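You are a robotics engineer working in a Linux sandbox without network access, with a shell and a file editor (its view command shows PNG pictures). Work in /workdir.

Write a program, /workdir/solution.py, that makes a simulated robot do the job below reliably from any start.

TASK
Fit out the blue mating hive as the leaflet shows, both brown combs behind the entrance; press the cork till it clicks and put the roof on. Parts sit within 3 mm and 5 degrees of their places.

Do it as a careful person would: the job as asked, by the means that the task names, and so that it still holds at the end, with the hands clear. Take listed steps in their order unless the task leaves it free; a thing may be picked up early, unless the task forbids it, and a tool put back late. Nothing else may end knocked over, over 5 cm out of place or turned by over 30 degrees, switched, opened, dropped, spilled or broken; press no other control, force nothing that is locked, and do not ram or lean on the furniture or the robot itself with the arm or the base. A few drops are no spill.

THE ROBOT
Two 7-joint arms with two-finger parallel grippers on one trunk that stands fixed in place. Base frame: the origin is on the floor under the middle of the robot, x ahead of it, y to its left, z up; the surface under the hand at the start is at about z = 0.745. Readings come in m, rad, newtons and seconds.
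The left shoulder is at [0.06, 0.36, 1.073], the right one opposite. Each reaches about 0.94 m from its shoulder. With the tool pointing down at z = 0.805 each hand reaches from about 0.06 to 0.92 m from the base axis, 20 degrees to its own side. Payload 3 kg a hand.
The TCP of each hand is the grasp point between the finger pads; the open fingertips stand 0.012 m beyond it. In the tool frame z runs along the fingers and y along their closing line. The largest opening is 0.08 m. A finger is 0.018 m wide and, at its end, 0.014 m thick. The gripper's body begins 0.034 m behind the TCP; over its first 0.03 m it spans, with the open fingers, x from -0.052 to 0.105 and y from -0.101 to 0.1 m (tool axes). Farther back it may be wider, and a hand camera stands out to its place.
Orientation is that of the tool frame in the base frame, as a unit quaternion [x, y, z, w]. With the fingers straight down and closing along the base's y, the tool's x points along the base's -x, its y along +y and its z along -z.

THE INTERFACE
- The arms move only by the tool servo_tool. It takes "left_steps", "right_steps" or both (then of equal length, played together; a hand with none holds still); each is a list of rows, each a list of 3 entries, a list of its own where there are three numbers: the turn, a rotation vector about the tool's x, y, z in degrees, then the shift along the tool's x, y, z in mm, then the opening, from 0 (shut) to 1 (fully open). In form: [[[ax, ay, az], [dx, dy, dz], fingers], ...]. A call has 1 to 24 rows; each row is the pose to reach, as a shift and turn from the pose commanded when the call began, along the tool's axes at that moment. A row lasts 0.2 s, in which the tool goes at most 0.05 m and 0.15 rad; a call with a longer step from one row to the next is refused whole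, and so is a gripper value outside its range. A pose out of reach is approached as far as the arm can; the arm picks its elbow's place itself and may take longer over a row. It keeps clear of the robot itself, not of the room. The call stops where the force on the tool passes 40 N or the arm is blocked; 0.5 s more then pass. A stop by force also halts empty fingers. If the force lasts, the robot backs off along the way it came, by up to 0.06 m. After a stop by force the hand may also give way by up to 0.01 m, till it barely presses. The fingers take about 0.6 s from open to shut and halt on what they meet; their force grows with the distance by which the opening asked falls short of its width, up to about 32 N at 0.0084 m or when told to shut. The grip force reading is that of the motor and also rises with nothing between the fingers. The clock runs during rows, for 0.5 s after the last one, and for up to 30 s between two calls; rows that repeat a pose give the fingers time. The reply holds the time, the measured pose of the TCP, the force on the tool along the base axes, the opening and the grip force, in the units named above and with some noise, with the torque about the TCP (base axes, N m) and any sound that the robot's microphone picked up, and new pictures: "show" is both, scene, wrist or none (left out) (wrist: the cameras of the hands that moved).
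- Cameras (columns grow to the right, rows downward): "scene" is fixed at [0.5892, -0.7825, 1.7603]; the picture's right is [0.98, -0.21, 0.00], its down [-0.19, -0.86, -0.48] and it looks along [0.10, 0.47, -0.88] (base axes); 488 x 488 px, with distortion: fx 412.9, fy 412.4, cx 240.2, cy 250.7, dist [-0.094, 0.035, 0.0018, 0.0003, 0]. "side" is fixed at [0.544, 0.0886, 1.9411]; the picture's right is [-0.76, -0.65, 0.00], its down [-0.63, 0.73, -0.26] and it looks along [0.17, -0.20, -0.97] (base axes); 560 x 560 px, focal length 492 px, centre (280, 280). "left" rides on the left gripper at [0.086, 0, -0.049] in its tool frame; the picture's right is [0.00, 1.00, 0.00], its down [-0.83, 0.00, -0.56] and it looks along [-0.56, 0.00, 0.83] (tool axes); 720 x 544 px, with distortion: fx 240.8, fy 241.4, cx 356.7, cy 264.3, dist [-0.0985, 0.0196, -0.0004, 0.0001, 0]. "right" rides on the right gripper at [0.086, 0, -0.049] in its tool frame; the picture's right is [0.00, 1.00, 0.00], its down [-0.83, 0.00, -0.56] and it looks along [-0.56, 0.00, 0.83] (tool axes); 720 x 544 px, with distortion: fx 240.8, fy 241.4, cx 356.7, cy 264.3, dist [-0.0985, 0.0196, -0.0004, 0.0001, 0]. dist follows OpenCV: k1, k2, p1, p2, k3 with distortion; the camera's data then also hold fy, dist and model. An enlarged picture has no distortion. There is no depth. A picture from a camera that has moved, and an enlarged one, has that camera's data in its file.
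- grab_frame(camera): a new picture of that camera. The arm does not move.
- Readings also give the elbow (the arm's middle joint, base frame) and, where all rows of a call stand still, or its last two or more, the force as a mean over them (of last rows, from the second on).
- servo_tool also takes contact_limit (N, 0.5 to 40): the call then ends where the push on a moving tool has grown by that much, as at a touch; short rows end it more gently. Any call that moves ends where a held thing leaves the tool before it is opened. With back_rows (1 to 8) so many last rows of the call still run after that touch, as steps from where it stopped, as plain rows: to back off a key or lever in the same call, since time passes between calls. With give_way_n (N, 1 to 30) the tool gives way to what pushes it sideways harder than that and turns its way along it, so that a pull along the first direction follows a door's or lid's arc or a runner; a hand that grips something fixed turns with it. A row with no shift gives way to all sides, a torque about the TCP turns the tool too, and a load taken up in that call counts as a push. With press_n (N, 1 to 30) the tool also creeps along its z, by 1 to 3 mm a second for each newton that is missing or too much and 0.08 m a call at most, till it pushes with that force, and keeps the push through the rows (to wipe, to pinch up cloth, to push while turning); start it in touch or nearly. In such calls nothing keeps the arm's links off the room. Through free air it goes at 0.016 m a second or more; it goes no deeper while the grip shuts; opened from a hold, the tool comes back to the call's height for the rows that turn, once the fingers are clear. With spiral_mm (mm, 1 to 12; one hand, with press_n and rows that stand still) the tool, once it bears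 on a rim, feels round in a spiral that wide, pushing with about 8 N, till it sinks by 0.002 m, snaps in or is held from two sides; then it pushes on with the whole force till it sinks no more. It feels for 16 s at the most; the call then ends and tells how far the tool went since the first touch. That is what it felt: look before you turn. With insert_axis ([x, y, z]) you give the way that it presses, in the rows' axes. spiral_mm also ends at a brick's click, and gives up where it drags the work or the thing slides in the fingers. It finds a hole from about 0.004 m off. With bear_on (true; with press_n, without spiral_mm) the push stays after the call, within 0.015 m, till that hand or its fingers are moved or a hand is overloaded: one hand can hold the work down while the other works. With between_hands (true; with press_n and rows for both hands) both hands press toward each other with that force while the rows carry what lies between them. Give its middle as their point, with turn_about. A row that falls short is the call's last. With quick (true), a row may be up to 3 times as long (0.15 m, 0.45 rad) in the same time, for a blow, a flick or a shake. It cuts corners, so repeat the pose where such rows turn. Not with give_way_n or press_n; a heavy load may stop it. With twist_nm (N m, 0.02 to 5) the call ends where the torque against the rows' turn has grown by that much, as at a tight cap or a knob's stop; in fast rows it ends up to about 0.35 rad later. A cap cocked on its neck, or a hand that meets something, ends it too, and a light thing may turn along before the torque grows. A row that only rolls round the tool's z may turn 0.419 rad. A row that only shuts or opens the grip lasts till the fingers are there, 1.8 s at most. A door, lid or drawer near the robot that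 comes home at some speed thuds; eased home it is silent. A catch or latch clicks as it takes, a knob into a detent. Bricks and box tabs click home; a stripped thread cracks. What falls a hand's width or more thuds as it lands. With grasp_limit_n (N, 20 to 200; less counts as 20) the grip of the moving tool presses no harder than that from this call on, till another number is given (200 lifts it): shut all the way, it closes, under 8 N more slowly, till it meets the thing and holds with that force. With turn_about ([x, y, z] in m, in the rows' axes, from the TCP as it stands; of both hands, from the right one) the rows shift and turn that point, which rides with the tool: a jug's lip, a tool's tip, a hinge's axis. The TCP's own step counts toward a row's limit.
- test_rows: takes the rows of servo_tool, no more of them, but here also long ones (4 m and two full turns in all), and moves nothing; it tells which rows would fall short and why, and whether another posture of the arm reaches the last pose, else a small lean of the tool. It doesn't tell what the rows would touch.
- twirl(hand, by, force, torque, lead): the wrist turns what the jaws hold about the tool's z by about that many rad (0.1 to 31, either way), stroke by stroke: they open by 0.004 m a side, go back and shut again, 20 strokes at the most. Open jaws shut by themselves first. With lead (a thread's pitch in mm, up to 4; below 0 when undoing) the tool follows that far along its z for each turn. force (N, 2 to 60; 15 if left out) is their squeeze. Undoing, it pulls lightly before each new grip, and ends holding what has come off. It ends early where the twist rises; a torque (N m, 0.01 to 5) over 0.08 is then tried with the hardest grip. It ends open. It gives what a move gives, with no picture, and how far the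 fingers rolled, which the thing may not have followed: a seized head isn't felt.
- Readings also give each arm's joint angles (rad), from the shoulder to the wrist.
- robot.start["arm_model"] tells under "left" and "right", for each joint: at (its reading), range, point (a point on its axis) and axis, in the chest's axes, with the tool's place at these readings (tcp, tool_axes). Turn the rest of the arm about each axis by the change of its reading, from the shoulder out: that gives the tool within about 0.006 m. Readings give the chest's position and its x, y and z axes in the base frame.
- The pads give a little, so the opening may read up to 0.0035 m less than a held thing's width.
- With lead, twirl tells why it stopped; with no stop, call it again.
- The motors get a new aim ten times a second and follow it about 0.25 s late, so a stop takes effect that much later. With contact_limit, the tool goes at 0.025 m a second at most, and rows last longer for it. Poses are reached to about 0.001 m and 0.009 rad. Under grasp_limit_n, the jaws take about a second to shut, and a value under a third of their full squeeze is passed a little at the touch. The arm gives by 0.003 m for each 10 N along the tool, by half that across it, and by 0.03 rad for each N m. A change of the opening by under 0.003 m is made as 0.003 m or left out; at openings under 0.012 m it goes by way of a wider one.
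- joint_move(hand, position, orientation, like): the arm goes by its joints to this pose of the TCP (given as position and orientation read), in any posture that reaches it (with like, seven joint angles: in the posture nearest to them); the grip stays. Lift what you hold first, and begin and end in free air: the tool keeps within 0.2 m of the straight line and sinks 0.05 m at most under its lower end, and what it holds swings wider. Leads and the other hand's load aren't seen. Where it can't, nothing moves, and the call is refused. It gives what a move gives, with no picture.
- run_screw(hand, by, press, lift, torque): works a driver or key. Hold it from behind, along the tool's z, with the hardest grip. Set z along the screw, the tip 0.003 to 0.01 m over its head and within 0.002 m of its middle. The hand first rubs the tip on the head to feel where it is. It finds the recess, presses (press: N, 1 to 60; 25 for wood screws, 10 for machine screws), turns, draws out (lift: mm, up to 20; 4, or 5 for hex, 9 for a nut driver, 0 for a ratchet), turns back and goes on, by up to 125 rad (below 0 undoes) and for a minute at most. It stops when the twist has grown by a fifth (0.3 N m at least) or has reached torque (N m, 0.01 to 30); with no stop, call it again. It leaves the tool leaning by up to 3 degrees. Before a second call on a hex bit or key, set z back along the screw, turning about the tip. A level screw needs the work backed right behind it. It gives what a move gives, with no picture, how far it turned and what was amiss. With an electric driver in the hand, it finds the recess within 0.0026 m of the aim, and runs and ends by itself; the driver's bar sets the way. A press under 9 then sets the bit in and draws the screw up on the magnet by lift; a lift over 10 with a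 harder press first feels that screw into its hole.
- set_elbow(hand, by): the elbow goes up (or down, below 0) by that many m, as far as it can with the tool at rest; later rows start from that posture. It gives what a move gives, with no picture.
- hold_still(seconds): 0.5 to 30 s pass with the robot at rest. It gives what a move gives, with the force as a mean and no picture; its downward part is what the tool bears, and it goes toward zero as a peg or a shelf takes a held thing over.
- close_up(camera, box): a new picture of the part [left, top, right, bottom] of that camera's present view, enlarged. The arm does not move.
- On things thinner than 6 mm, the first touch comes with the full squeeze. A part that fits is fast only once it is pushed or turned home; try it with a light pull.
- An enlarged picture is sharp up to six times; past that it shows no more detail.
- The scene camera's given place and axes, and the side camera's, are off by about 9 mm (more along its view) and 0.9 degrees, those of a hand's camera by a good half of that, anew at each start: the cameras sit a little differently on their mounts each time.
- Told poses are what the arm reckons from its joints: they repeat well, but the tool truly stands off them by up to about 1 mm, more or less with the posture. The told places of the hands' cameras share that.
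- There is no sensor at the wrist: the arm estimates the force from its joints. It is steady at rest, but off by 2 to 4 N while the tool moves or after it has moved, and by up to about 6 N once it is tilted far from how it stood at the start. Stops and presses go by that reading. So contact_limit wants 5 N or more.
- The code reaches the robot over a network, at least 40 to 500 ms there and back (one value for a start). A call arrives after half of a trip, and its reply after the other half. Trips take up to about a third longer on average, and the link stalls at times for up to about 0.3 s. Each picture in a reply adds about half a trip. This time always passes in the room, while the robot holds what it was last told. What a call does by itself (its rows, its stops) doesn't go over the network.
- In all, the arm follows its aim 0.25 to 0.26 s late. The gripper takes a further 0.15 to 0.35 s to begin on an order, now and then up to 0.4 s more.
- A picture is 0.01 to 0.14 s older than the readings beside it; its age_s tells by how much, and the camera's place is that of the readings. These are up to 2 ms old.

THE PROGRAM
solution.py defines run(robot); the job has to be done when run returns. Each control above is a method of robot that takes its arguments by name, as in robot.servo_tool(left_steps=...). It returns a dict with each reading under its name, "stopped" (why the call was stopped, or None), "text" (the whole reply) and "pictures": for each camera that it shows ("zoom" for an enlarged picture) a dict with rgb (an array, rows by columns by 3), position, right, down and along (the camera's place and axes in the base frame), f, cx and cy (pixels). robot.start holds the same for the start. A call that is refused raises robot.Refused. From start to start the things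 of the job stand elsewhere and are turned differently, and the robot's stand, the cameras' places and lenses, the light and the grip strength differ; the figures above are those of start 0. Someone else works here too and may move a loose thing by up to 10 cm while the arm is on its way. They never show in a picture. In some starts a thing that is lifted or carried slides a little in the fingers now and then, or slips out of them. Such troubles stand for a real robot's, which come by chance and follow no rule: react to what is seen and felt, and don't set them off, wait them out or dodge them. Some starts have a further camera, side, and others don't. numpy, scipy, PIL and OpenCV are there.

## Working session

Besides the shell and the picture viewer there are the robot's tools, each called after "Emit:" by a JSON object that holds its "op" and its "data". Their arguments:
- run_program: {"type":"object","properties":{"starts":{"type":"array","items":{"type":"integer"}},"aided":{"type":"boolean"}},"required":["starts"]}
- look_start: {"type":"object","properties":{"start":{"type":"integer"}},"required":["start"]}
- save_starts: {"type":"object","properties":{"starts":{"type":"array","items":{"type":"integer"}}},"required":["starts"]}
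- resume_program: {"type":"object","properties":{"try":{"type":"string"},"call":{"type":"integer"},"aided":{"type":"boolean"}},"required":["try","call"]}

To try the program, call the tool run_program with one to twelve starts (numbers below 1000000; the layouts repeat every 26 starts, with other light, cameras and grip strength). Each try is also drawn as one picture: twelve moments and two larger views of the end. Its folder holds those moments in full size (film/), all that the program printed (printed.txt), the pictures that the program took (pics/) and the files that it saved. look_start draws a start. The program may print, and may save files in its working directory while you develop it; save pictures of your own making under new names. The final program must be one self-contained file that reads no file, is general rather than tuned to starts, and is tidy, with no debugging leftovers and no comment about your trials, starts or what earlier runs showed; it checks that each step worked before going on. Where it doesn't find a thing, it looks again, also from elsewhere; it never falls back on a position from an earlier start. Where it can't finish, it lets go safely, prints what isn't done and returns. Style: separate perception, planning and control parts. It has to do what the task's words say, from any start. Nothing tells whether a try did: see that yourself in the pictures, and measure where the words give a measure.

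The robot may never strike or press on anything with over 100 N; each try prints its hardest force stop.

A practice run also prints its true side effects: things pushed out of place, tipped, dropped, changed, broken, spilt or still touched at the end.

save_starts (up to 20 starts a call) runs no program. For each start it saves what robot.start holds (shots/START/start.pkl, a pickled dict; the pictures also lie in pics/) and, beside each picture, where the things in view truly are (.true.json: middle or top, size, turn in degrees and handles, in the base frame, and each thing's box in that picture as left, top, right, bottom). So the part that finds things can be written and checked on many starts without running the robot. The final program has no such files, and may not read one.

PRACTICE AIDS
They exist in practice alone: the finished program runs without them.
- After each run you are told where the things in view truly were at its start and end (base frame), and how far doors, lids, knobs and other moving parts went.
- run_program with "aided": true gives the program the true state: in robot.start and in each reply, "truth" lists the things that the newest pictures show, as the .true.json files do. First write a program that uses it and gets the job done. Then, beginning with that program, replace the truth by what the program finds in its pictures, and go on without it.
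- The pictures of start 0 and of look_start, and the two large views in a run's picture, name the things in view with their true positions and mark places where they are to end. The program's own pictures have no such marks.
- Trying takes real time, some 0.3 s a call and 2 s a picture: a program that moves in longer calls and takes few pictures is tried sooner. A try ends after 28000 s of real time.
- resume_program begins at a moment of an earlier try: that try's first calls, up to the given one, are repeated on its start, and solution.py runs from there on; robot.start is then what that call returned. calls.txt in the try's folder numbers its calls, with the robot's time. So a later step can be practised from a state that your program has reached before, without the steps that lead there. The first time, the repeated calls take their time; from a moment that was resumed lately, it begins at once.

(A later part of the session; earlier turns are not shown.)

```bash
cd /workdir && cat src/g2_grasps.py src/g3_pushes.py src/g4_tight.py
```

```text
# ======================================================================================
# Planning, part 3: grasps, and which one takes a part to its place
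# ======================================================================================

MOST_LEAN = 56 * DEG
CARRY_LEVEL = CLEAR_LEVEL + 0.08
STANDOFF = 30 * MM      # the last stretch to a grasp runs along the fingers
REGRASP_COST = 6.0


@dataclass(eq=False)
class Grasp:
    hold: np.ndarray        # the tool's pose in the thing's frame
    width: float
    opening: float
    cost: float = 0.0
    standoff: float = STANDOFF
    slack: float = 4 * MM   # how far the width of the shut jaws may be off
    squeeze: float = 200


@functools.lru_cache(maxsize=None)
def swept_points(width, opening):
    """Points in the space that the gripper passes through on its way in and while it shuts."""
    profile = [(x * half, z) for half, z in ((9.3, -50), (9.3, 9), (6.5, 11.8)) for x in (-1, 1)]
    lanes = Solid(prism(profile, (side * (width / 2 + 1), side * (opening / 2 + 15.3)), "robot") for side in (-1, 1))
    return np.vstack([lanes.skin(3.5 * MM), finger_solid(round(opening)).skin(6 * MM), PALM.skin(12 * MM)])


@functools.lru_cache(maxsize=None)
def grasps_of(kind):
    """All ways to take the thing at its sites, from every side and at three depths, that it leaves room for."""
    grasps = []
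    for site in kind.sites:
        across, opening, tried = np.roll(site.closing, 1), max(site.width + site.play, 13), []
        for angle, flip, (depth, cost) in itertools.product(np.arange(0, 360, site.step) * DEG, (1, -1),
                                                            ((8, 0.7), (5, 0.3), (1, 0.0))):
            closing, approach = flip * site.closing, rot(site.closing, angle) @ across
            hold = pose(np.column_stack([np.cross(closing, approach), closing, approach]),
                        (site.point - depth * approach) * MM)
            tried.append(Grasp(hold, site.width * MM, opening * MM, site.cost + cost))
        swept = apply_all(np.array([grasp.hold for grasp in tried]), swept_points(site.width, opening))
        grasps += itertools.compress(tried, kind.solid.gaps(swept, 1 * MM).min(1) > 0.4 * MM)
    return grasps


class Berth:
    """How the gripper fits round a thing at one pose, for each twin of that pose (rows) and each grasp (columns).

    It may let go up to drop above the pose, and from just above there its camera should see the target.
    """

    def __init__(self, name, at, grasps, relief, drop, target):
        self.twins = twins_of(name, at)
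        self.tools = self.twins[:, None] @ np.array([grasp.hold for grasp in grasps])
        self.cost, self.rise = np.full(self.tools.shape[:2], np.inf), np.zeros(self.tools.shape[:2])
        openings = np.array([grasp.opening for grasp in grasps])
        for opening in np.unique(openings):
            chosen = (lean_of(self.tools) < MOST_LEAN) & (openings == opening)
            self.rise[chosen] = np.maximum(relief.gripper_rise(self.tools[chosen], opening, 1), 0)
            chosen &= self.rise <= drop
            self.tools[chosen, 2, 3] += self.rise[chosen]
            low = self.tools[chosen]
            barred = np.maximum(*(relief.gripper_rise(low @ shift(z=-back), opening, 1)
                                  for back in (STANDOFF / 2, STANDOFF))) > 0
            tight = relief.gripper_rise(low, opening, 3) > 0
            eyes = apply_all(low, CAMERA_ON_TOOL[None, :3, 3])[:, 0] + EZ * max(target[2] - at[2, 3], 0.02)
            self.cost[chosen] = np.where(barred, np.inf, 1.2 * tight + 2.5 * relief.hides(eyes, target))
        self.cost += self.rise / (8 * MM) + [grasp.cost / 2 for grasp in grasps]

    def rating(self, chain):
        cost = self.cost + chain.strain(self.tools)
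        chosen = np.isfinite(cost)
        if chosen.any():
            low, high = self.tools[chosen], self.tools[chosen]
            high[:, 2, 3] = CARRY_LEVEL
            cost[chosen] += np.where(chain.reaches(np.concatenate([low, high])).reshape(2, -1).all(0), 0, np.inf)
        best = cost.argmin(0)
        return Rating(cost.min(0), self.twins[best])


@dataclass
class Rating:
    """For one arm and each grasp of a thing at a pose: what it costs, and the twin of that pose to use."""
    cost: np.ndarray
    twin: np.ndarray


@dataclass
class Leg:
    """One carry of a part: by which arm and grasp, from which pose and to which place."""
    cost: float
    arm: object
    grasp: Grasp
    start: np.ndarray
    where: Place


class Planner:
    """Finds how to bring one part to its place: in one carry, or by putting it down for a new grip."""

    def __init__(self, world, arms, name, final):
        self.world, self.arms, self.name, self.final = world, arms, name, final
        self.kind, self.relief = KINDS[name], Relief(world.without(name, *world.riders(name)))
        self.grasps = grasps_of(self.kind)
        for rider in world.riders(name):
            solid, into = KINDS[rider].solid, inverse(world[rider].pose) @ world[name].pose
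            self.grasps = [grasp for grasp in self.grasps if solid.gaps(apply(
                into @ grasp.hold, swept_points(grasp.width / MM, grasp.opening / MM)), 1 * MM).min() > 0.4 * MM]

    def taking(self, at):
        body = body_of(self.name, at)
        return Berth(self.name, at, self.grasps, self.relief, 0, np.r_[body.middle[:2], body.corners[:, 2].max()])

    def putting(self, where, grasps):
        goal = self.world.goal(where)
        bottom = goal[:3, 3] if where.base else body_of(self.name, goal).middle
        return Berth(self.name, goal, grasps, self.relief, where.drop, bottom + EZ * (where.entry + 6 * MM))

    def costs(self, berth):
        """The cost of each grasp (columns) for each arm (rows)."""
        return np.array([berth.rating(arm.chain).cost for arm in self.arms])

    def endings(self):
        return self.costs(self.putting(self.final, self.grasps))

    def onward(self, at):
        """The cost of bringing the part from this pose to its place in one carry."""
        return (self.costs(self.taking(at)) + self.endings).min()

    def stopovers(self):
        """Places to put the part down, with a cost: its empty stands, and roomy spots for each way to turn it."""
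        world = self.world
        taken = [body.middle for body in world.without(self.name)]
        for stand in world.stands(self.name):
            if min(norm(body_of(self.name, world.goal(stand)).middle - middle) for middle in taken) > 20 * MM:
                yield stand, REGRASP_COST
        for up, yaw in itertools.product(self.kind.rests, np.arange(0, 360, 45) * DEG):
            for at, cost in level_poses(world, self.relief, self.arms, self.kind.solid, rot(EZ, yaw) @ align(up, EZ)):
                yield Place(None, at, drop=13 * MM), REGRASP_COST + cost / 2

    def takings(self):
        """Each stopover, with what it costs each arm to take the part from there by each grasp."""
        return [(where, self.costs(self.taking(self.world.goal(where))) + cost) for where, cost in self.stopovers()]

    def detours(self):
        """Like endings, but the part may be put down once on its way."""
        direct = [(where, (taking + self.endings).min()) for where, taking in self.takings]
        return np.min([self.endings, *(self.costs(self.putting(where, self.grasps)) + cost
                                       for where, cost in direct if np.isfinite(cost))], axis=0)

    @property
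    def routes(self):
        """Each stopover, with the cost of going on from there to the part's place; the cheapest first."""
        return sorted(((where, (taking + self.detours).min()) for where, taking in self.takings), key=lambda x: x[1])

    def best_leg(self, grasps, holds):
        """The best first carry, given for each arm a Rating of how it can come to hold the part by these grasps."""
        def leg_to(where):
            berth, legs = self.putting(where, grasps), []
            base = self.world[where.base].pose if where.base else np.eye(4)
            for arm, hold in holds.items():
                putting = berth.rating(arm.chain)
                k = int((hold.cost + putting.cost).argmin())
                legs.append(Leg(hold.cost[k] + putting.cost[k], arm, grasps[k], hold.twin[k],
                                replace(where, seat=inverse(base) @ putting.twin[k])))
            return min(legs, key=lambda leg: leg.cost)

        best = leg_to(self.final)
        for where, onward in self.routes if best.cost > REGRASP_COST + 5 else ():
            if onward < best.cost:
                leg = leg_to(where)
                best = min(best, replace(leg, cost=leg.cost + onward), key=lambda leg: leg.cost)
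        return best if np.isfinite(best.cost) else None

    def from_table(self, failed):
        """Grasps that are like one that failed cost more."""
        if not self.grasps:
            return None
        berth = self.taking(self.world[self.name].pose)
        berth.cost += [sum(1.5 * (angle_between(grasp.hold, other.hold) < 20 * DEG) + (grasp is other)
                           for other in failed) for grasp in self.grasps]
        holds = {arm: berth.rating(arm.chain) for arm in self.arms}
        able = np.isfinite([hold.cost for hold in holds.values()]).any(0)
        if not able.any():
            return None
        holds = {arm: Rating(hold.cost[able], hold.twin[able]) for arm, hold in holds.items()}
        return self.best_leg(list(itertools.compress(self.grasps, able)), holds)

    def lifting(self):
        """The easiest way to take the part up, as a leg with no place to go to; or None."""
        berth = self.taking(self.world[self.name].pose)
        legs = [Leg(hold.cost.min(), arm, self.grasps[hold.cost.argmin()], hold.twin[hold.cost.argmin()], None)
                for arm in self.arms for hold in [berth.rating(arm.chain)]]
        return min((leg for leg in legs if np.isfinite(leg.cost)), key=lambda leg: leg.cost, default=None)

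    def from_hand(self, arm):
        grasp = replace(arm.grasp, hold=inverse(arm.held.pose))
        return self.best_leg([grasp], {arm: Rating(np.zeros(1), arm.load.pose[None])})
# ======================================================================================
# Planning, part 4: pressing on things and moving them along the table
# ======================================================================================

TELLING_PARTS = ("feeder", "excluder", "yellow frame 1", "gate", "inner cover", "cell holder", "cork", "roof")


def fingertip_poses(arm, relief, point):
    """Tool poses that set the shut fingertips on a point, and their costs."""
    outward = rot(EZ, arm.chain.bearing(point)) @ EX
    tools = np.array([tool_pose(point, heading * DEG, np.sin(lean * DEG) * outward - np.cos(lean * DEG) * EZ)
                      for lean in (0, 10, 20, 30, 40) for heading in range(0, 360, 15)])
    tips = apply_all(tools, finger_solid(0).points)
    lowest = tips[..., 2] < tips[..., 2].min(1, keepdims=True) + 0.5 * MM
    tools[:, :3, 3] += point - (tips * lowest[..., None]).sum(1) / lowest.sum(1, keepdims=True)
    high = tools.copy()
    high[:, 2, 3] = CLEAR_LEVEL + 0.05
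    able = arm.chain.reaches(tools) & arm.chain.reaches(high) & (relief.gripper_rise(tools, 0, 1) < 3 * MM)
    return tools, np.where(able, arm.chain.strain(tools), np.inf)


def fingertip_pose(arms, relief, *points):
    """The arm and the tool pose that best set the shut fingertips on one of these points."""
    options = [(costs.min(), arm, tools[costs.argmin()]) for arm in arms for point in points
               for tools, costs in [fingertip_poses(arm, relief, point)]]
    cost, arm, tool = min(options, key=lambda option: option[0])
    if not np.isfinite(cost):
        raise Setback("no hand can get at it")
    return arm, tool


def way_into_reach(arms, body, least=0.0):
    """The arm nearest to a thing, and the way toward it that brings the thing into easy reach."""
    arm = min(arms, key=lambda arm: arm.chain.span(body.middle))
    return arm, -rot(EZ, arm.chain.bearing(body.middle)) @ EX * max(arm.chain.span(body.middle) - 0.775, least)


def plan_drag(world, arm, name, way):
    """The tool's pose for pressing on a thing's top so that it trails the fingertips along this way."""
    body, relief = world[name], Relief(world.without())
    points = body.middle + np.arange(0, body.solid.radius, 4 * MM)[:, None] * unit(way)
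    points[:, 2] = relief.under(points)
    on_top = points[body.solid.gaps(apply(inverse(body.pose), points), 5 * MM) < 1 * MM]
    return fingertip_pose([arm], relief, on_top[max(len(on_top) - 6, 0)])[1]


def trouble_with(world, arms, at):
    """How hard the parts that are still to come would be to fit with the hive at this pose."""
    trial, total = world.copy(), 0.0
    trial.put("hive", at)
    for name, where in LEAFLET.items():
        if name in TELLING_PARTS and name in trial.bodies and trial.bases.get(name) != where.base:
            planner, start = Planner(trial, arms, name, where), trial[name].pose
            if KINDS[name].lid:
                start = moved(start, way_into_reach(arms, trial[name])[1])
            total += min(planner.onward(start), planner.endings.min() + 2 * REGRASP_COST, 50)
        trial.put(name, trial.goal(where))
        trial.bases[name] = where.base
    return total


def hive_moves(world, arms):
    """For each of some turns, the roomiest pose in reach that the hive can be slid to; the easiest first."""
    hive, others = world["hive"], world.without("hive", *world.riders("hive"))
    drawn = [body.at(moved(body.pose, way_into_reach(arms, body)[1])) for body in others if KINDS[body.name].lid]
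    relief, later = Relief(others), Relief(others + drawn)
    rim = hive.solid.skin(6 * MM)
    rim = rim[(rim[:, 2] < 5 * MM) & (np.abs(rim[:, :2]) > (0.11, 0.055)).any(1)] * (1, 1, 0)
    spots, moves = world.table_spots(), []
    for turn in np.array([0, -20, 20, -45, 45, -70, 70, -100, 100]) * DEG:
        poses = poses_at(pose(rot(EZ, yaw_of(hive.pose) + turn)), spots)
        rims = apply_all(poses, rim)
        room = later.room(rims, 2 * MM).min(1)
        costs = (4 * remoteness(arms, spots) + 3 * ramp(room, 60 * MM, 0) + abs(turn)
                 + 3 * np.linalg.norm(spots - hive.pose[:3, 3], axis=1) + 9 * (room < 8 * MM))
        costs[world.overhang(rims).max(1) > 40 * MM] = np.inf
        for k in np.argsort(costs)[:min(np.isfinite(costs).sum(), 40)]:
            path = np.array([between(hive.pose, poses[k], share) for share in np.linspace(0.1, 1, 16)])
            if relief.under(apply_all(path, rim), 2).max() < TABLE + 2 * MM:
                moves.append((costs[k], poses[k]))
                break
    return [at for _, at in sorted(moves, key=lambda move: move[0])]


def plan_hive_move(world, arms, failed):
    """The leg that slides the hive to where the job is plainly easier, or None."""
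    least, best = trouble_with(world, arms, world["hive"].pose) - REGRASP_COST, None
    for at in hive_moves(world, arms)[:6]:
        trouble = trouble_with(world, arms, at) + angle_between(at, world["hive"].pose)
        leg = Planner(world, arms, "hive", Place(None, at)).from_table(failed) if trouble < least else None
        if leg:
            least, best = trouble, leg
    return best
# ======================================================================================
# Planning, part 5: drawing a part out of a tight spot by a rough grasp, and setting it down
# ======================================================================================

DRAW = 60 * MM      # this far the part is drawn back along the fingers before it is lifted


def rough_grasps(body, turn):
    """Grasps with the tool turned like this, by which the jaws would shut on two opposite spots of a thing."""
    solid, into = body.solid, inverse(turn) @ body.pose
    skin = apply(into, solid.skin(solid.radius / 20))
    sturdy = Solid(piece for piece in solid.pieces if piece.material not in DELICATE)
    delicate = sturdy.gaps(solid.skin(solid.radius / 20), 1 * MM) > 0.5 * MM
    tips = np.vstack([apply(into, solid.skin(solid.radius / 4))[:, ::2] + (0, depth * MM) for depth in (0, 5)])
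    tips = np.unique(np.round(tips / (2 * MM)), axis=0) * 2 * MM
    aside, behind = np.abs(skin[:, 0] - tips[:, :1]), tips[:, 1:] - skin[:, 2]
    lane = (aside < 9.5 * MM) & (behind > -1 * MM)
    pad = (aside < 6.5 * MM) & (behind > 2.5 * MM) & (behind < 18 * MM)
    for k in np.flatnonzero(pad.any(1)):
        low, high = skin[lane[k], 1].min(), skin[lane[k], 1].max()
        touched = [pad[k] & (np.abs(skin[:, 1] - end) < 1.2 * MM) for end in (low, high)]
        if touched[0].any() and touched[1].any() and 2 * MM < high - low < 60 * MM:
            spots = [skin[side] for side in touched]
            skew = norm((spots[0].mean(0) - spots[1].mean(0))[::2]) / (high - low)
            if skew < 0.5:
                hold = inverse(into) @ shift(tips[k, 0], (low + high) / 2, tips[k, 1] - 11.8 * MM)
                shallow = ramp(tips[k, 1] - max(spot[:, 2].min() for spot in spots), 9 * MM, 3 * MM)
                gently = delicate[touched[0] | touched[1]].any()
                yield Grasp(hold, high - low, high - low + 7 * MM, 4 * skew + 2 * shallow + 5 * gently, DRAW, 1.0,
                            20 if gently else 200)


@functools.lru_cache(maxsize=None)
def drawn_gripper(width_mm, opening_mm):
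    """The space that the gripper passes through on its way in to a rough grasp, and while it shuts."""
    fingers = zip(finger_solid(width_mm).pieces, finger_solid(opening_mm).pieces)
    shapes = [np.vstack([shut.points, wide.points]) for shut, wide in fingers] + [p.points for p in PALM.pieces]
    return Solid(Piece(np.vstack([points, points - DRAW * EZ]) / MM, "robot") for points in shapes)


def room_to_draw(body, grasp, others, obstacles, relief):
    """The least gap that the gripper has on its way in, and the thing in it on its way out."""
    tools = np.array([body.pose @ grasp.hold @ shift(z=-back) for back in np.linspace(0, DRAW, 5)])
    load = apply(inverse(grasp.hold), body.solid.skin(body.solid.radius / 8))
    if relief.rise(tools[-1:], load, 2) > 0 or relief.gripper_rise(tools[-1:], grasp.opening, 1) > 0:
        return -np.inf
    gripper = drawn_gripper(round(grasp.width / MM), round(grasp.opening / MM))
    return min(least_gap(apply(tools[0], gripper.points), others),
               gripper.gaps(apply(inverse(tools[0]), obstacles), 5 * MM).min(initial=5 * MM),
               least_gap(apply_all(tools[1:], load), others) + 3.5 * MM)


def plan_drawing_out(world, arms, name, failed):
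    """The best rough grasp of a thing, as a leg with no place to go to; or None."""
    body, others = world[name], world.without(name, *world.riders(name))
    relief, legs = Relief(others), []
    others = [other for other in others if norm(other.middle - body.middle) < other.solid.radius + 0.25]
    obstacles = np.vstack([np.empty((0, 3)), *(apply(other.pose, other.solid.skin(5 * MM)) for other in others)])
    obstacles = obstacles[(np.linalg.norm(obstacles - body.middle, axis=1) < 0.25)
                          & (obstacles[:, 2] > TABLE + BOARD + 2 * MM)]
    arm = min(arms, key=lambda arm: arm.chain.span(body.middle))
    rack = yaw_of(world["frame board"].pose) if "frame board" in world.bodies else 0
    for heading, lean in itertools.product(np.arange(0, 360, 15) * DEG, np.arange(-42, 43, 6) * DEG):
        turn = tool_pose(body.middle, rack + heading) @ pose(rot(EY, lean))
        strain = arm.chain.strain(turn[None])[0] + 2 * sum(
            angle_between(turn, body.pose @ other.hold) < 20 * DEG for other in failed)
        legs += [Leg(grasp.cost + strain, arm, grasp, body.pose, None)
                 for grasp in (rough_grasps(body, turn) if np.isfinite(strain) else ())]
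    best = None
    for leg in sorted(legs, key=lambda leg: leg.cost):
        if best and leg.cost > best.cost:
            break
        gap, tool = room_to_draw(body, leg.grasp, others, obstacles, relief), body.pose @ leg.grasp.hold
        leg.cost += 3 * ramp(gap, 3 * MM, 0)
        if gap > 0 and (not best or leg.cost < best.cost):
            high = at_least(tool @ shift(z=-DRAW), CARRY_LEVEL)
            best = leg if arm.chain.reaches(np.array([tool, high])).all() else best
    return best


def plan_clearing(world, arms, name, failed, cost):
    """A neighbour without which the part could be drawn out at well below this cost, and a leg that lifts it."""
    loose = [other for other in LEAFLET if other != name and other in world.bodies and not KINDS[other].lid
             and world.root(other) != "hive" and norm(world[other].middle - world[name].middle) < 0.16]
    for other in sorted(loose, key=lambda other: norm(world[other].middle - world[name].middle))[:3]:
        trial = world.copy()
        trial.take(other)
        leg = plan_drawing_out(trial, arms, name, failed)
        lift = leg and leg.cost < cost - 2 and Planner(world, arms, other, LEAFLET[other]).lifting()
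        if lift:
            return other, lift
    return None


def plan_setting_down(planner, arm):
    """The tool's pose that sets the part in the hand down, tilted as it is, where it can best be taken on from."""
    load, options = arm.load, []
    for turn in np.arange(0, 360, 30) * DEG:
        turned = rot(EZ, turn) @ load.pose[:3, :3]
        for at, cost in level_poses(planner.world, planner.relief, [arm], load.solid, turned):
            tool = moved(at, EZ * 1.5 * MM) @ inverse(arm.held.pose)
            rise = max(float(planner.relief.gripper_rise(tool[None], arm.grasp.opening, 1)[0]), 0)
            if arm.chain.reaches(moved(tool, EZ * rise)[None])[0]:
                onward = (planner.costs(planner.taking(at)) + planner.detours).min()
                cost += min(arm.chain.strain(tool[None])[0], 9) + rise / (2 * MM) + min(onward, 30)
                options.append((cost, moved(tool, EZ * rise)))
    if not options:
        raise Setback(f"there is no room to set the {load.name} down")
    return min(options, key=lambda option: option[0])[1]
```

```bash
cd /workdir && cat src/h_arm.py src/i_mover.py
```

```text
# ======================================================================================
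# Control, part 1: one arm with its gripper and camera
# ======================================================================================

WIDEST = 80 * MM
MOST_ROWS = 24
PLAIN_POSTURE = [0, 0.6, 0, 1.7, 0, 1.1, 0]
CAMERA_ON_TOOL = pose(np.array([[0, 1, 0], [-0.8275, 0, -0.5614], [-0.5614, 0, 0.8275]]).T, (0.08635, 0, -0.0484))


class Setback(Exception):
    """A step went wrong in a way that another try may mend."""


class Arm:
    def __init__(self, robot, side):
        self.robot, self.side = robot, side
        self.chain = Chain(robot.start, side)
        self.lens = robot.start["pictures"][side]
        self.mount = Mount((4 * MM, 4 * MM, 8 * MM), 0.6 * DEG)
        self.clicked = False    # since this was last cleared
        self.wound_up = False
        self.read(robot.start)
        self.aim, self.opening = self.tool, WIDEST
        self.held = None        # a Body in the tool's frame
        self.grasp = None

    def read(self, reply):
        turn = Rotation.from_quat(reply[self.side + "_orientation"]).as_matrix()
        self.tool = pose(turn, reply[self.side + "_position"])
        self.width = reply[self.side + "_width"]
        self.force = np.array(reply[self.side + "_ft_force"])
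        self.joints = np.array(reply[self.side + "_joint angles"])
        self.clicked |= "snap" in reply["text"] or "click" in reply["text"]
        self.reply = reply

    @property
    def load(self):
        return self.held.at(self.tool @ self.held.pose) if self.held else None

    @property
    def blind(self):
        return self.held is not None and KINDS[self.held.name].lid

    @property
    def parts(self):
        return [Body("gripper", gripper_solid(self.width), self.tool), *filter(None, [self.load])]

    @property
    def holding(self):
        """Whether the jaws stand as far apart as the thing between them is wide."""
        return self.held is not None and abs(self.width - self.grasp.width) < min(
            self.grasp.slack, 0.75 * self.grasp.width)

    def play(self, poses, **options):
        """Lead the tool through these poses; tells whether it was stopped on the way."""
        for first in range(0, len(poses), MOST_ROWS):
            part, back = poses[first:first + MOST_ROWS], inverse(self.aim)
            rows = [[(rotvec(back @ step) / DEG).tolist(), ((back @ step)[:3, 3] / MM).tolist(),
                     float(self.opening / WIDEST)] for step in part]
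            try:
                self.read(self.robot.servo_tool(**{self.side + "_steps": rows}, **options))
            except self.robot.Refused as refusal:
                raise Setback(f"the {self.side} arm refused a move: {refusal}") from refusal
            short = distance(self.tool, part[-1]) > 8 * MM or angle_between(self.tool, part[-1]) > 4 * DEG
            if self.reply["stopped"] or short:
                self.wound_up |= "at its end" in self.reply["text"]
                self.aim = self.tool
                return True
            self.aim = part[-1]
        return False

    def move(self, poses):
        """A move through free air."""
        if self.play(poses):
            raise Setback(f"the {self.side} arm did not get there: {self.reply['stopped'] or 'out of reach'}")

    def feel(self, poses, limit=8):
        """A slow move that ends at a touch; tells whether there was one."""
        return self.play(poses, contact_limit=limit)

    def bear_down(self, poses, force):
        """Lead the tool through these poses while it presses downward."""
        self.play(poses, press_n=force, insert_axis=(-EZ @ self.aim[:3, :3]).tolist())
        self.aim = self.tool

    def ease_off(self):
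        """Come up from pressing, and take the pose that the tool then springs back to as its aim."""
        rows = creep(self.aim, moved(self.aim, EZ * 30 * MM), 6 * MM)
        self.play(rows + rows[-1:] * 3)
        self.aim = self.tool

    def set_fingers(self, opening, **options):
        self.opening = float(np.clip(opening, 0, WIDEST))
        self.play([self.aim], **options)

    @property
    def contorted(self):
        """Whether the arm has run against a joint's end, or has its shoulder turned back to front so that it may."""
        return self.wound_up or (abs(self.joints[0]) > 1.7 and self.joints[1] < 0)

    def unwind(self, tool):
        """Go by the joints to the plainest posture that has the tool at this pose."""
        try:
            self.read(self.robot.joint_move(hand=self.side, position=tool[:3, 3].tolist(), like=PLAIN_POSTURE,
                                            orientation=Rotation.from_matrix(tool[:3, :3]).as_quat().tolist()))
        except self.robot.Refused:
            return
        self.aim, self.wound_up = self.tool if self.reply["stopped"] else tool, False

    def aim_for(self, tool):
        """The pose to ask for, near the present one, so that the tool comes to rest at this one."""
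        return tool @ inverse(self.tool) @ self.aim

    def look(self, points=None, margin=12 * MM):
        """An enlarged picture around these points, or of all that lies above the fingers."""
        size = np.array(self.lens["rgb"].shape[1::-1])
        low, high = size * (0.16, 0), size * (0.84, 0.68)
        if points is not None:
            local = apply(inverse(self.tool @ CAMERA_ON_TOOL @ self.mount.correction), points)
            flat = capped(local[:, :2] / np.maximum(local[:, 2:], 0.01), 1.6)
            radius = (flat ** 2).sum(1, keepdims=True)
            bend = self.lens.get("dist", (0, 0))
            pixels = self.lens["f"] * flat * (1 + bend[0] * radius + bend[1] * radius ** 2)
            pixels += (self.lens["cx"], self.lens["cy"])
            rim = self.lens["f"] * margin / max(np.median(local[:, 2]), 0.05)
            low, high = np.clip(pixels.min(0) - rim, 0, size), np.clip(pixels.max(0) + rim, 0, size)
        half = np.maximum((high - low) / 2, size / 12)
        middle = np.clip((low + high) / 2, half, size - half)
        corners = [int(value) for value in (*(middle - half), *(middle + half))]
        view = View(self.robot.close_up(camera=self.side, box=corners)["pictures"]["zoom"], self.mount)
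        self.tool = view.told @ inverse(CAMERA_ON_TOOL)
        view.robot_parts = self.parts
        return view
# ======================================================================================
# Control, part 2: moving about, and taking the pictures that perception needs
# ======================================================================================

SURVEY_SPOTS = {"left": ((0.85, 0.28), (0.74, 0.05)), "right": ((0.74, -0.15), (0.85, -0.4), (0.74, -0.6))}
SURVEY_ORDER = ("hive", "frame board", "feeder", "fondant", "gate", "cell holder", "cork", "excluder",
                "yellow frame 1", "yellow frame 2", "yellow frame 3", "brown comb 1", "brown comb 2",
                "roof", "inner cover", "roof board")


class Mover:
    """Takes one arm at a time over the table; the other one waits at its side."""

    def __init__(self, robot, world):
        self.world = world
        self.arms = [Arm(robot, side) for side in ("left", "right")]

    def other(self, arm):
        return self.arms[arm is self.arms[0]]

    def over(self, arm, tool):
        return at_least(tool, safe_level(arm, [tool], self.world.ceiling))

    def rise(self, arm):
        goal = self.over(arm, arm.aim)
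        if distance(arm.aim, goal) > 1 * MM:
            arm.move(line(arm.aim, goal))

    def fly(self, arm, goal):
        way = arm.chain.sweep(arm.aim, goal)
        level = safe_level(arm, [way(share) for share in np.linspace(0, 1, 9)], self.world.ceiling)
        stops = [arm.aim, at_least(arm.aim, level), at_least(goal, level), goal]
        stretches = [(start, end) for start, end in zip(stops, stops[1:]) if not np.allclose(start, end, atol=1e-4)]
        arm.move([row for stretch in stretches for row in eased(arm.chain.sweep(*stretch))])

    def park(self, arm):
        if arm.contorted:
            swing = 2 * arm.held.solid.radius if arm.held else 0
            arm.play(line(arm.aim, at_least(arm.aim, self.world.ceiling + max(swing + 0.06, 0.18))))
            arm.unwind(at_least(parking_pose(arm), arm.aim[2, 3]))
        if distance(arm.aim, parking_pose(arm)) > 10 * MM:
            self.fly(arm, parking_pose(arm))

    def travel(self, arm, goal):
        """To this pose, or to above it where it lies among the things."""
        for _ in range(2):
            if in_the_way(self.other(arm), arm.aim, goal):
                self.park(self.other(arm))
            if arm.contorted:
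                self.park(arm)
            self.fly(arm, self.over(arm, goal))
            if arm.held or not arm.contorted:
                break

    def lower(self, arm, goal, *further):
        """Across to above this pose, then down to it and on through any further ones, by feel."""
        stops = [at_least(goal, arm.aim[2, 3]), goal, *further]
        rows = creep(arm.aim, stops[0], 4 * MM)
        for start, end in zip(stops, stops[1:]):
            rows += creep(start, end, 3.5 * MM if end is stops[-1] and further else 5 * MM)
        if arm.feel(rows):
            raise Setback(f"the {arm.side} hand touched something on its way down")

    def nearest(self, point):
        """The arm to look at a point with."""
        return min(self.arms, key=lambda arm: (arm.blind, arm.chain.span(point)))


class Scout:
    """Looks for things with the hand cameras."""

    def __init__(self, mover):
        self.mover, self.world = mover, mover.world

    def snap(self, arm, target, heading, height, points=None, margin=12 * MM, relief=None):
        """A list with one view of the target, or with none if the arm can't get one."""
        tool = viewpoint(arm, target, heading, height, self.world.ceiling, relief)
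        if tool is None:
            return []
        self.mover.travel(arm, tool)
        return [arm.look(points, margin)]

    def overview(self, heading=0.0):
        """Views of the whole table."""
        return [view for arm in self.mover.arms for spot in SURVEY_SPOTS[arm.side]
                for view in self.snap(self.mover.other(arm) if arm.blind else arm, np.r_[spot, TABLE], heading, 0.36)]

    def circle(self, arm, body, turns, height, margin=12 * MM):
        """Views of a thing from several sides."""
        top = np.r_[body.middle[:2], body.corners[:, 2].max()]
        relief = Relief(self.world.without(body.name, *self.world.riders(body.name)))
        return [view for turn in turns for view in self.snap(
            arm, top, arm.chain.bearing(top) + turn * DEG, height, body.corners, margin, relief)]

    def calibrate(self, arm, far_views):
        """Learn how the camera sits on the hand, from the hive seen from three sides; tells whether it worked."""
        views = self.circle(arm, self.world["hive"], (-65, 0, 65), 0.18)
        hive = fit_mount(arm.mount, self.world["hive"], views, [view for view in far_views if view.mount is arm.mount])
        if hive:
            self.world.put("hive", hive.pose)
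        return hive is not None

    def survey(self):
        """Find the hive, set up both cameras on it, and note where everything else is."""
        waiting, views = self.mover.arms[::-1], []
        for heading in (0, 0, 70 * DEG, -70 * DEG):
            views = self.overview(heading)
            hive = recognise("hive", views, ())
            if hive and hive.support > FAIR_SUPPORT / 2:
                self.world.put("hive", hive.body.pose)
                waiting = list(itertools.dropwhile(lambda arm: self.calibrate(arm, views), waiting))
                if not waiting and distance(hive.body.pose, self.world["hive"].pose) < 25 * MM:
                    break
        if waiting:
            raise Setback("the hive was not found")
        for name in SURVEY_ORDER[1:]:
            locate(self.world, name, views)
        self.world.mark_table()

    def inspect(self, name):
        """A close look from several sides at a thing that is roughly known; tells whether it is there."""
        body = self.world[name]
        arm, views = self.mover.nearest(body.middle), []
        for turns, margin in (((-45, 45), 40 * MM), ((-100, 0, 100), 110 * MM)):
            views += self.circle(arm, body, turns, 0.11 + body.solid.radius * 0.6, margin)
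            if locate(self.world, name, views) > 0.45:
                return True
        return locate(self.world, name, views) > 0

    def find(self, name):
        """Look for a thing where it was last, then all over the table from one side after another."""
        found = name in self.world.bodies and self.inspect(name)
        for heading in (0, 70 * DEG, -70 * DEG):
            if not found:
                views = self.overview(heading)
                for other in SURVEY_ORDER:
                    if other != name and other in self.world.bodies and other not in self.world.bases:
                        follow(self.world, other, views)
                found = locate(self.world, name, views) and self.inspect(name)
        if not found:
            raise Setback(f"the {name} was not found")
        self.world.unsure.discard(name)

    def confirm(self, name, views):
        if not follow_base(self.world, name, views):
            self.lose(self.world.root(name))

    def lose(self, *names):
        self.world.unsure.update(names)
        raise Setback(f"the {names[0]} is not where it was")

    def measure(self, arm, name):
        """Make a thing's pose exact, as this arm reckons it."""
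        self.confirm(name, self.circle(arm, self.world[name], (-35, 35), 0.17))

    def sight(self, arm, name):
        """Check from where the arm stands that a thing hasn't moved."""
        if not follow(self.world, name, [arm.look(self.world[name].corners, 30 * MM)]):
            self.lose(name, self.world.root(name))

    def check_seat(self, arm, name, where):
        """Look at a part that was let go at a place, in doubt also from two sides, and note whether it sits there."""
        world, body = self.world, self.world[name]
        views = [arm.look(body.corners, 30 * MM)]
        if not sits(world, name, where, views, 0.5):
            views += self.circle(arm, body, (-45, 45), 0.1 + 0.4 * body.solid.radius, 30 * MM)
            if not sits(world, name, where, views, FAIR_SUPPORT):
                world.unsure.add(name)

    def side_view(self, arm, root):
        """A list with a view, by the idle arm, of the part in this arm's hand and the thing below it; or with none."""
        other, load = self.mover.other(arm), arm.load
        if not watches(other.aim, load.middle):
            tool = watching_pose(other, load.middle, arm.tool[:3, 1], self.world.ceiling)
            if tool is None:
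                return []
            self.mover.fly(other, tool)
        view = other.look(np.vstack([load.corners, self.world[root].corners]), 5 * MM)
        view.robot_parts += arm.parts
        if pin(view, self.world[root], self.world.without()):
            return [view]
        return self.lose(root) if arm.blind else []

    def take_aim(self, arm, where):
        """Measure where the base stands and how the part, now above its seat, sits in the fingers."""
        world, load = self.world, arm.load
        views = [arm.look(np.vstack([load.corners, load.at(world.goal(where)).corners]), 20 * MM)]
        if where.base:
            if not arm.blind:
                self.confirm(where.base, views)
            views += self.side_view(arm, world.root(where.base))
        load = fit_load(arm.load, arm.tool, views, world.without()).body
        arm.held = load.at(inverse(arm.tool) @ load.pose)
```

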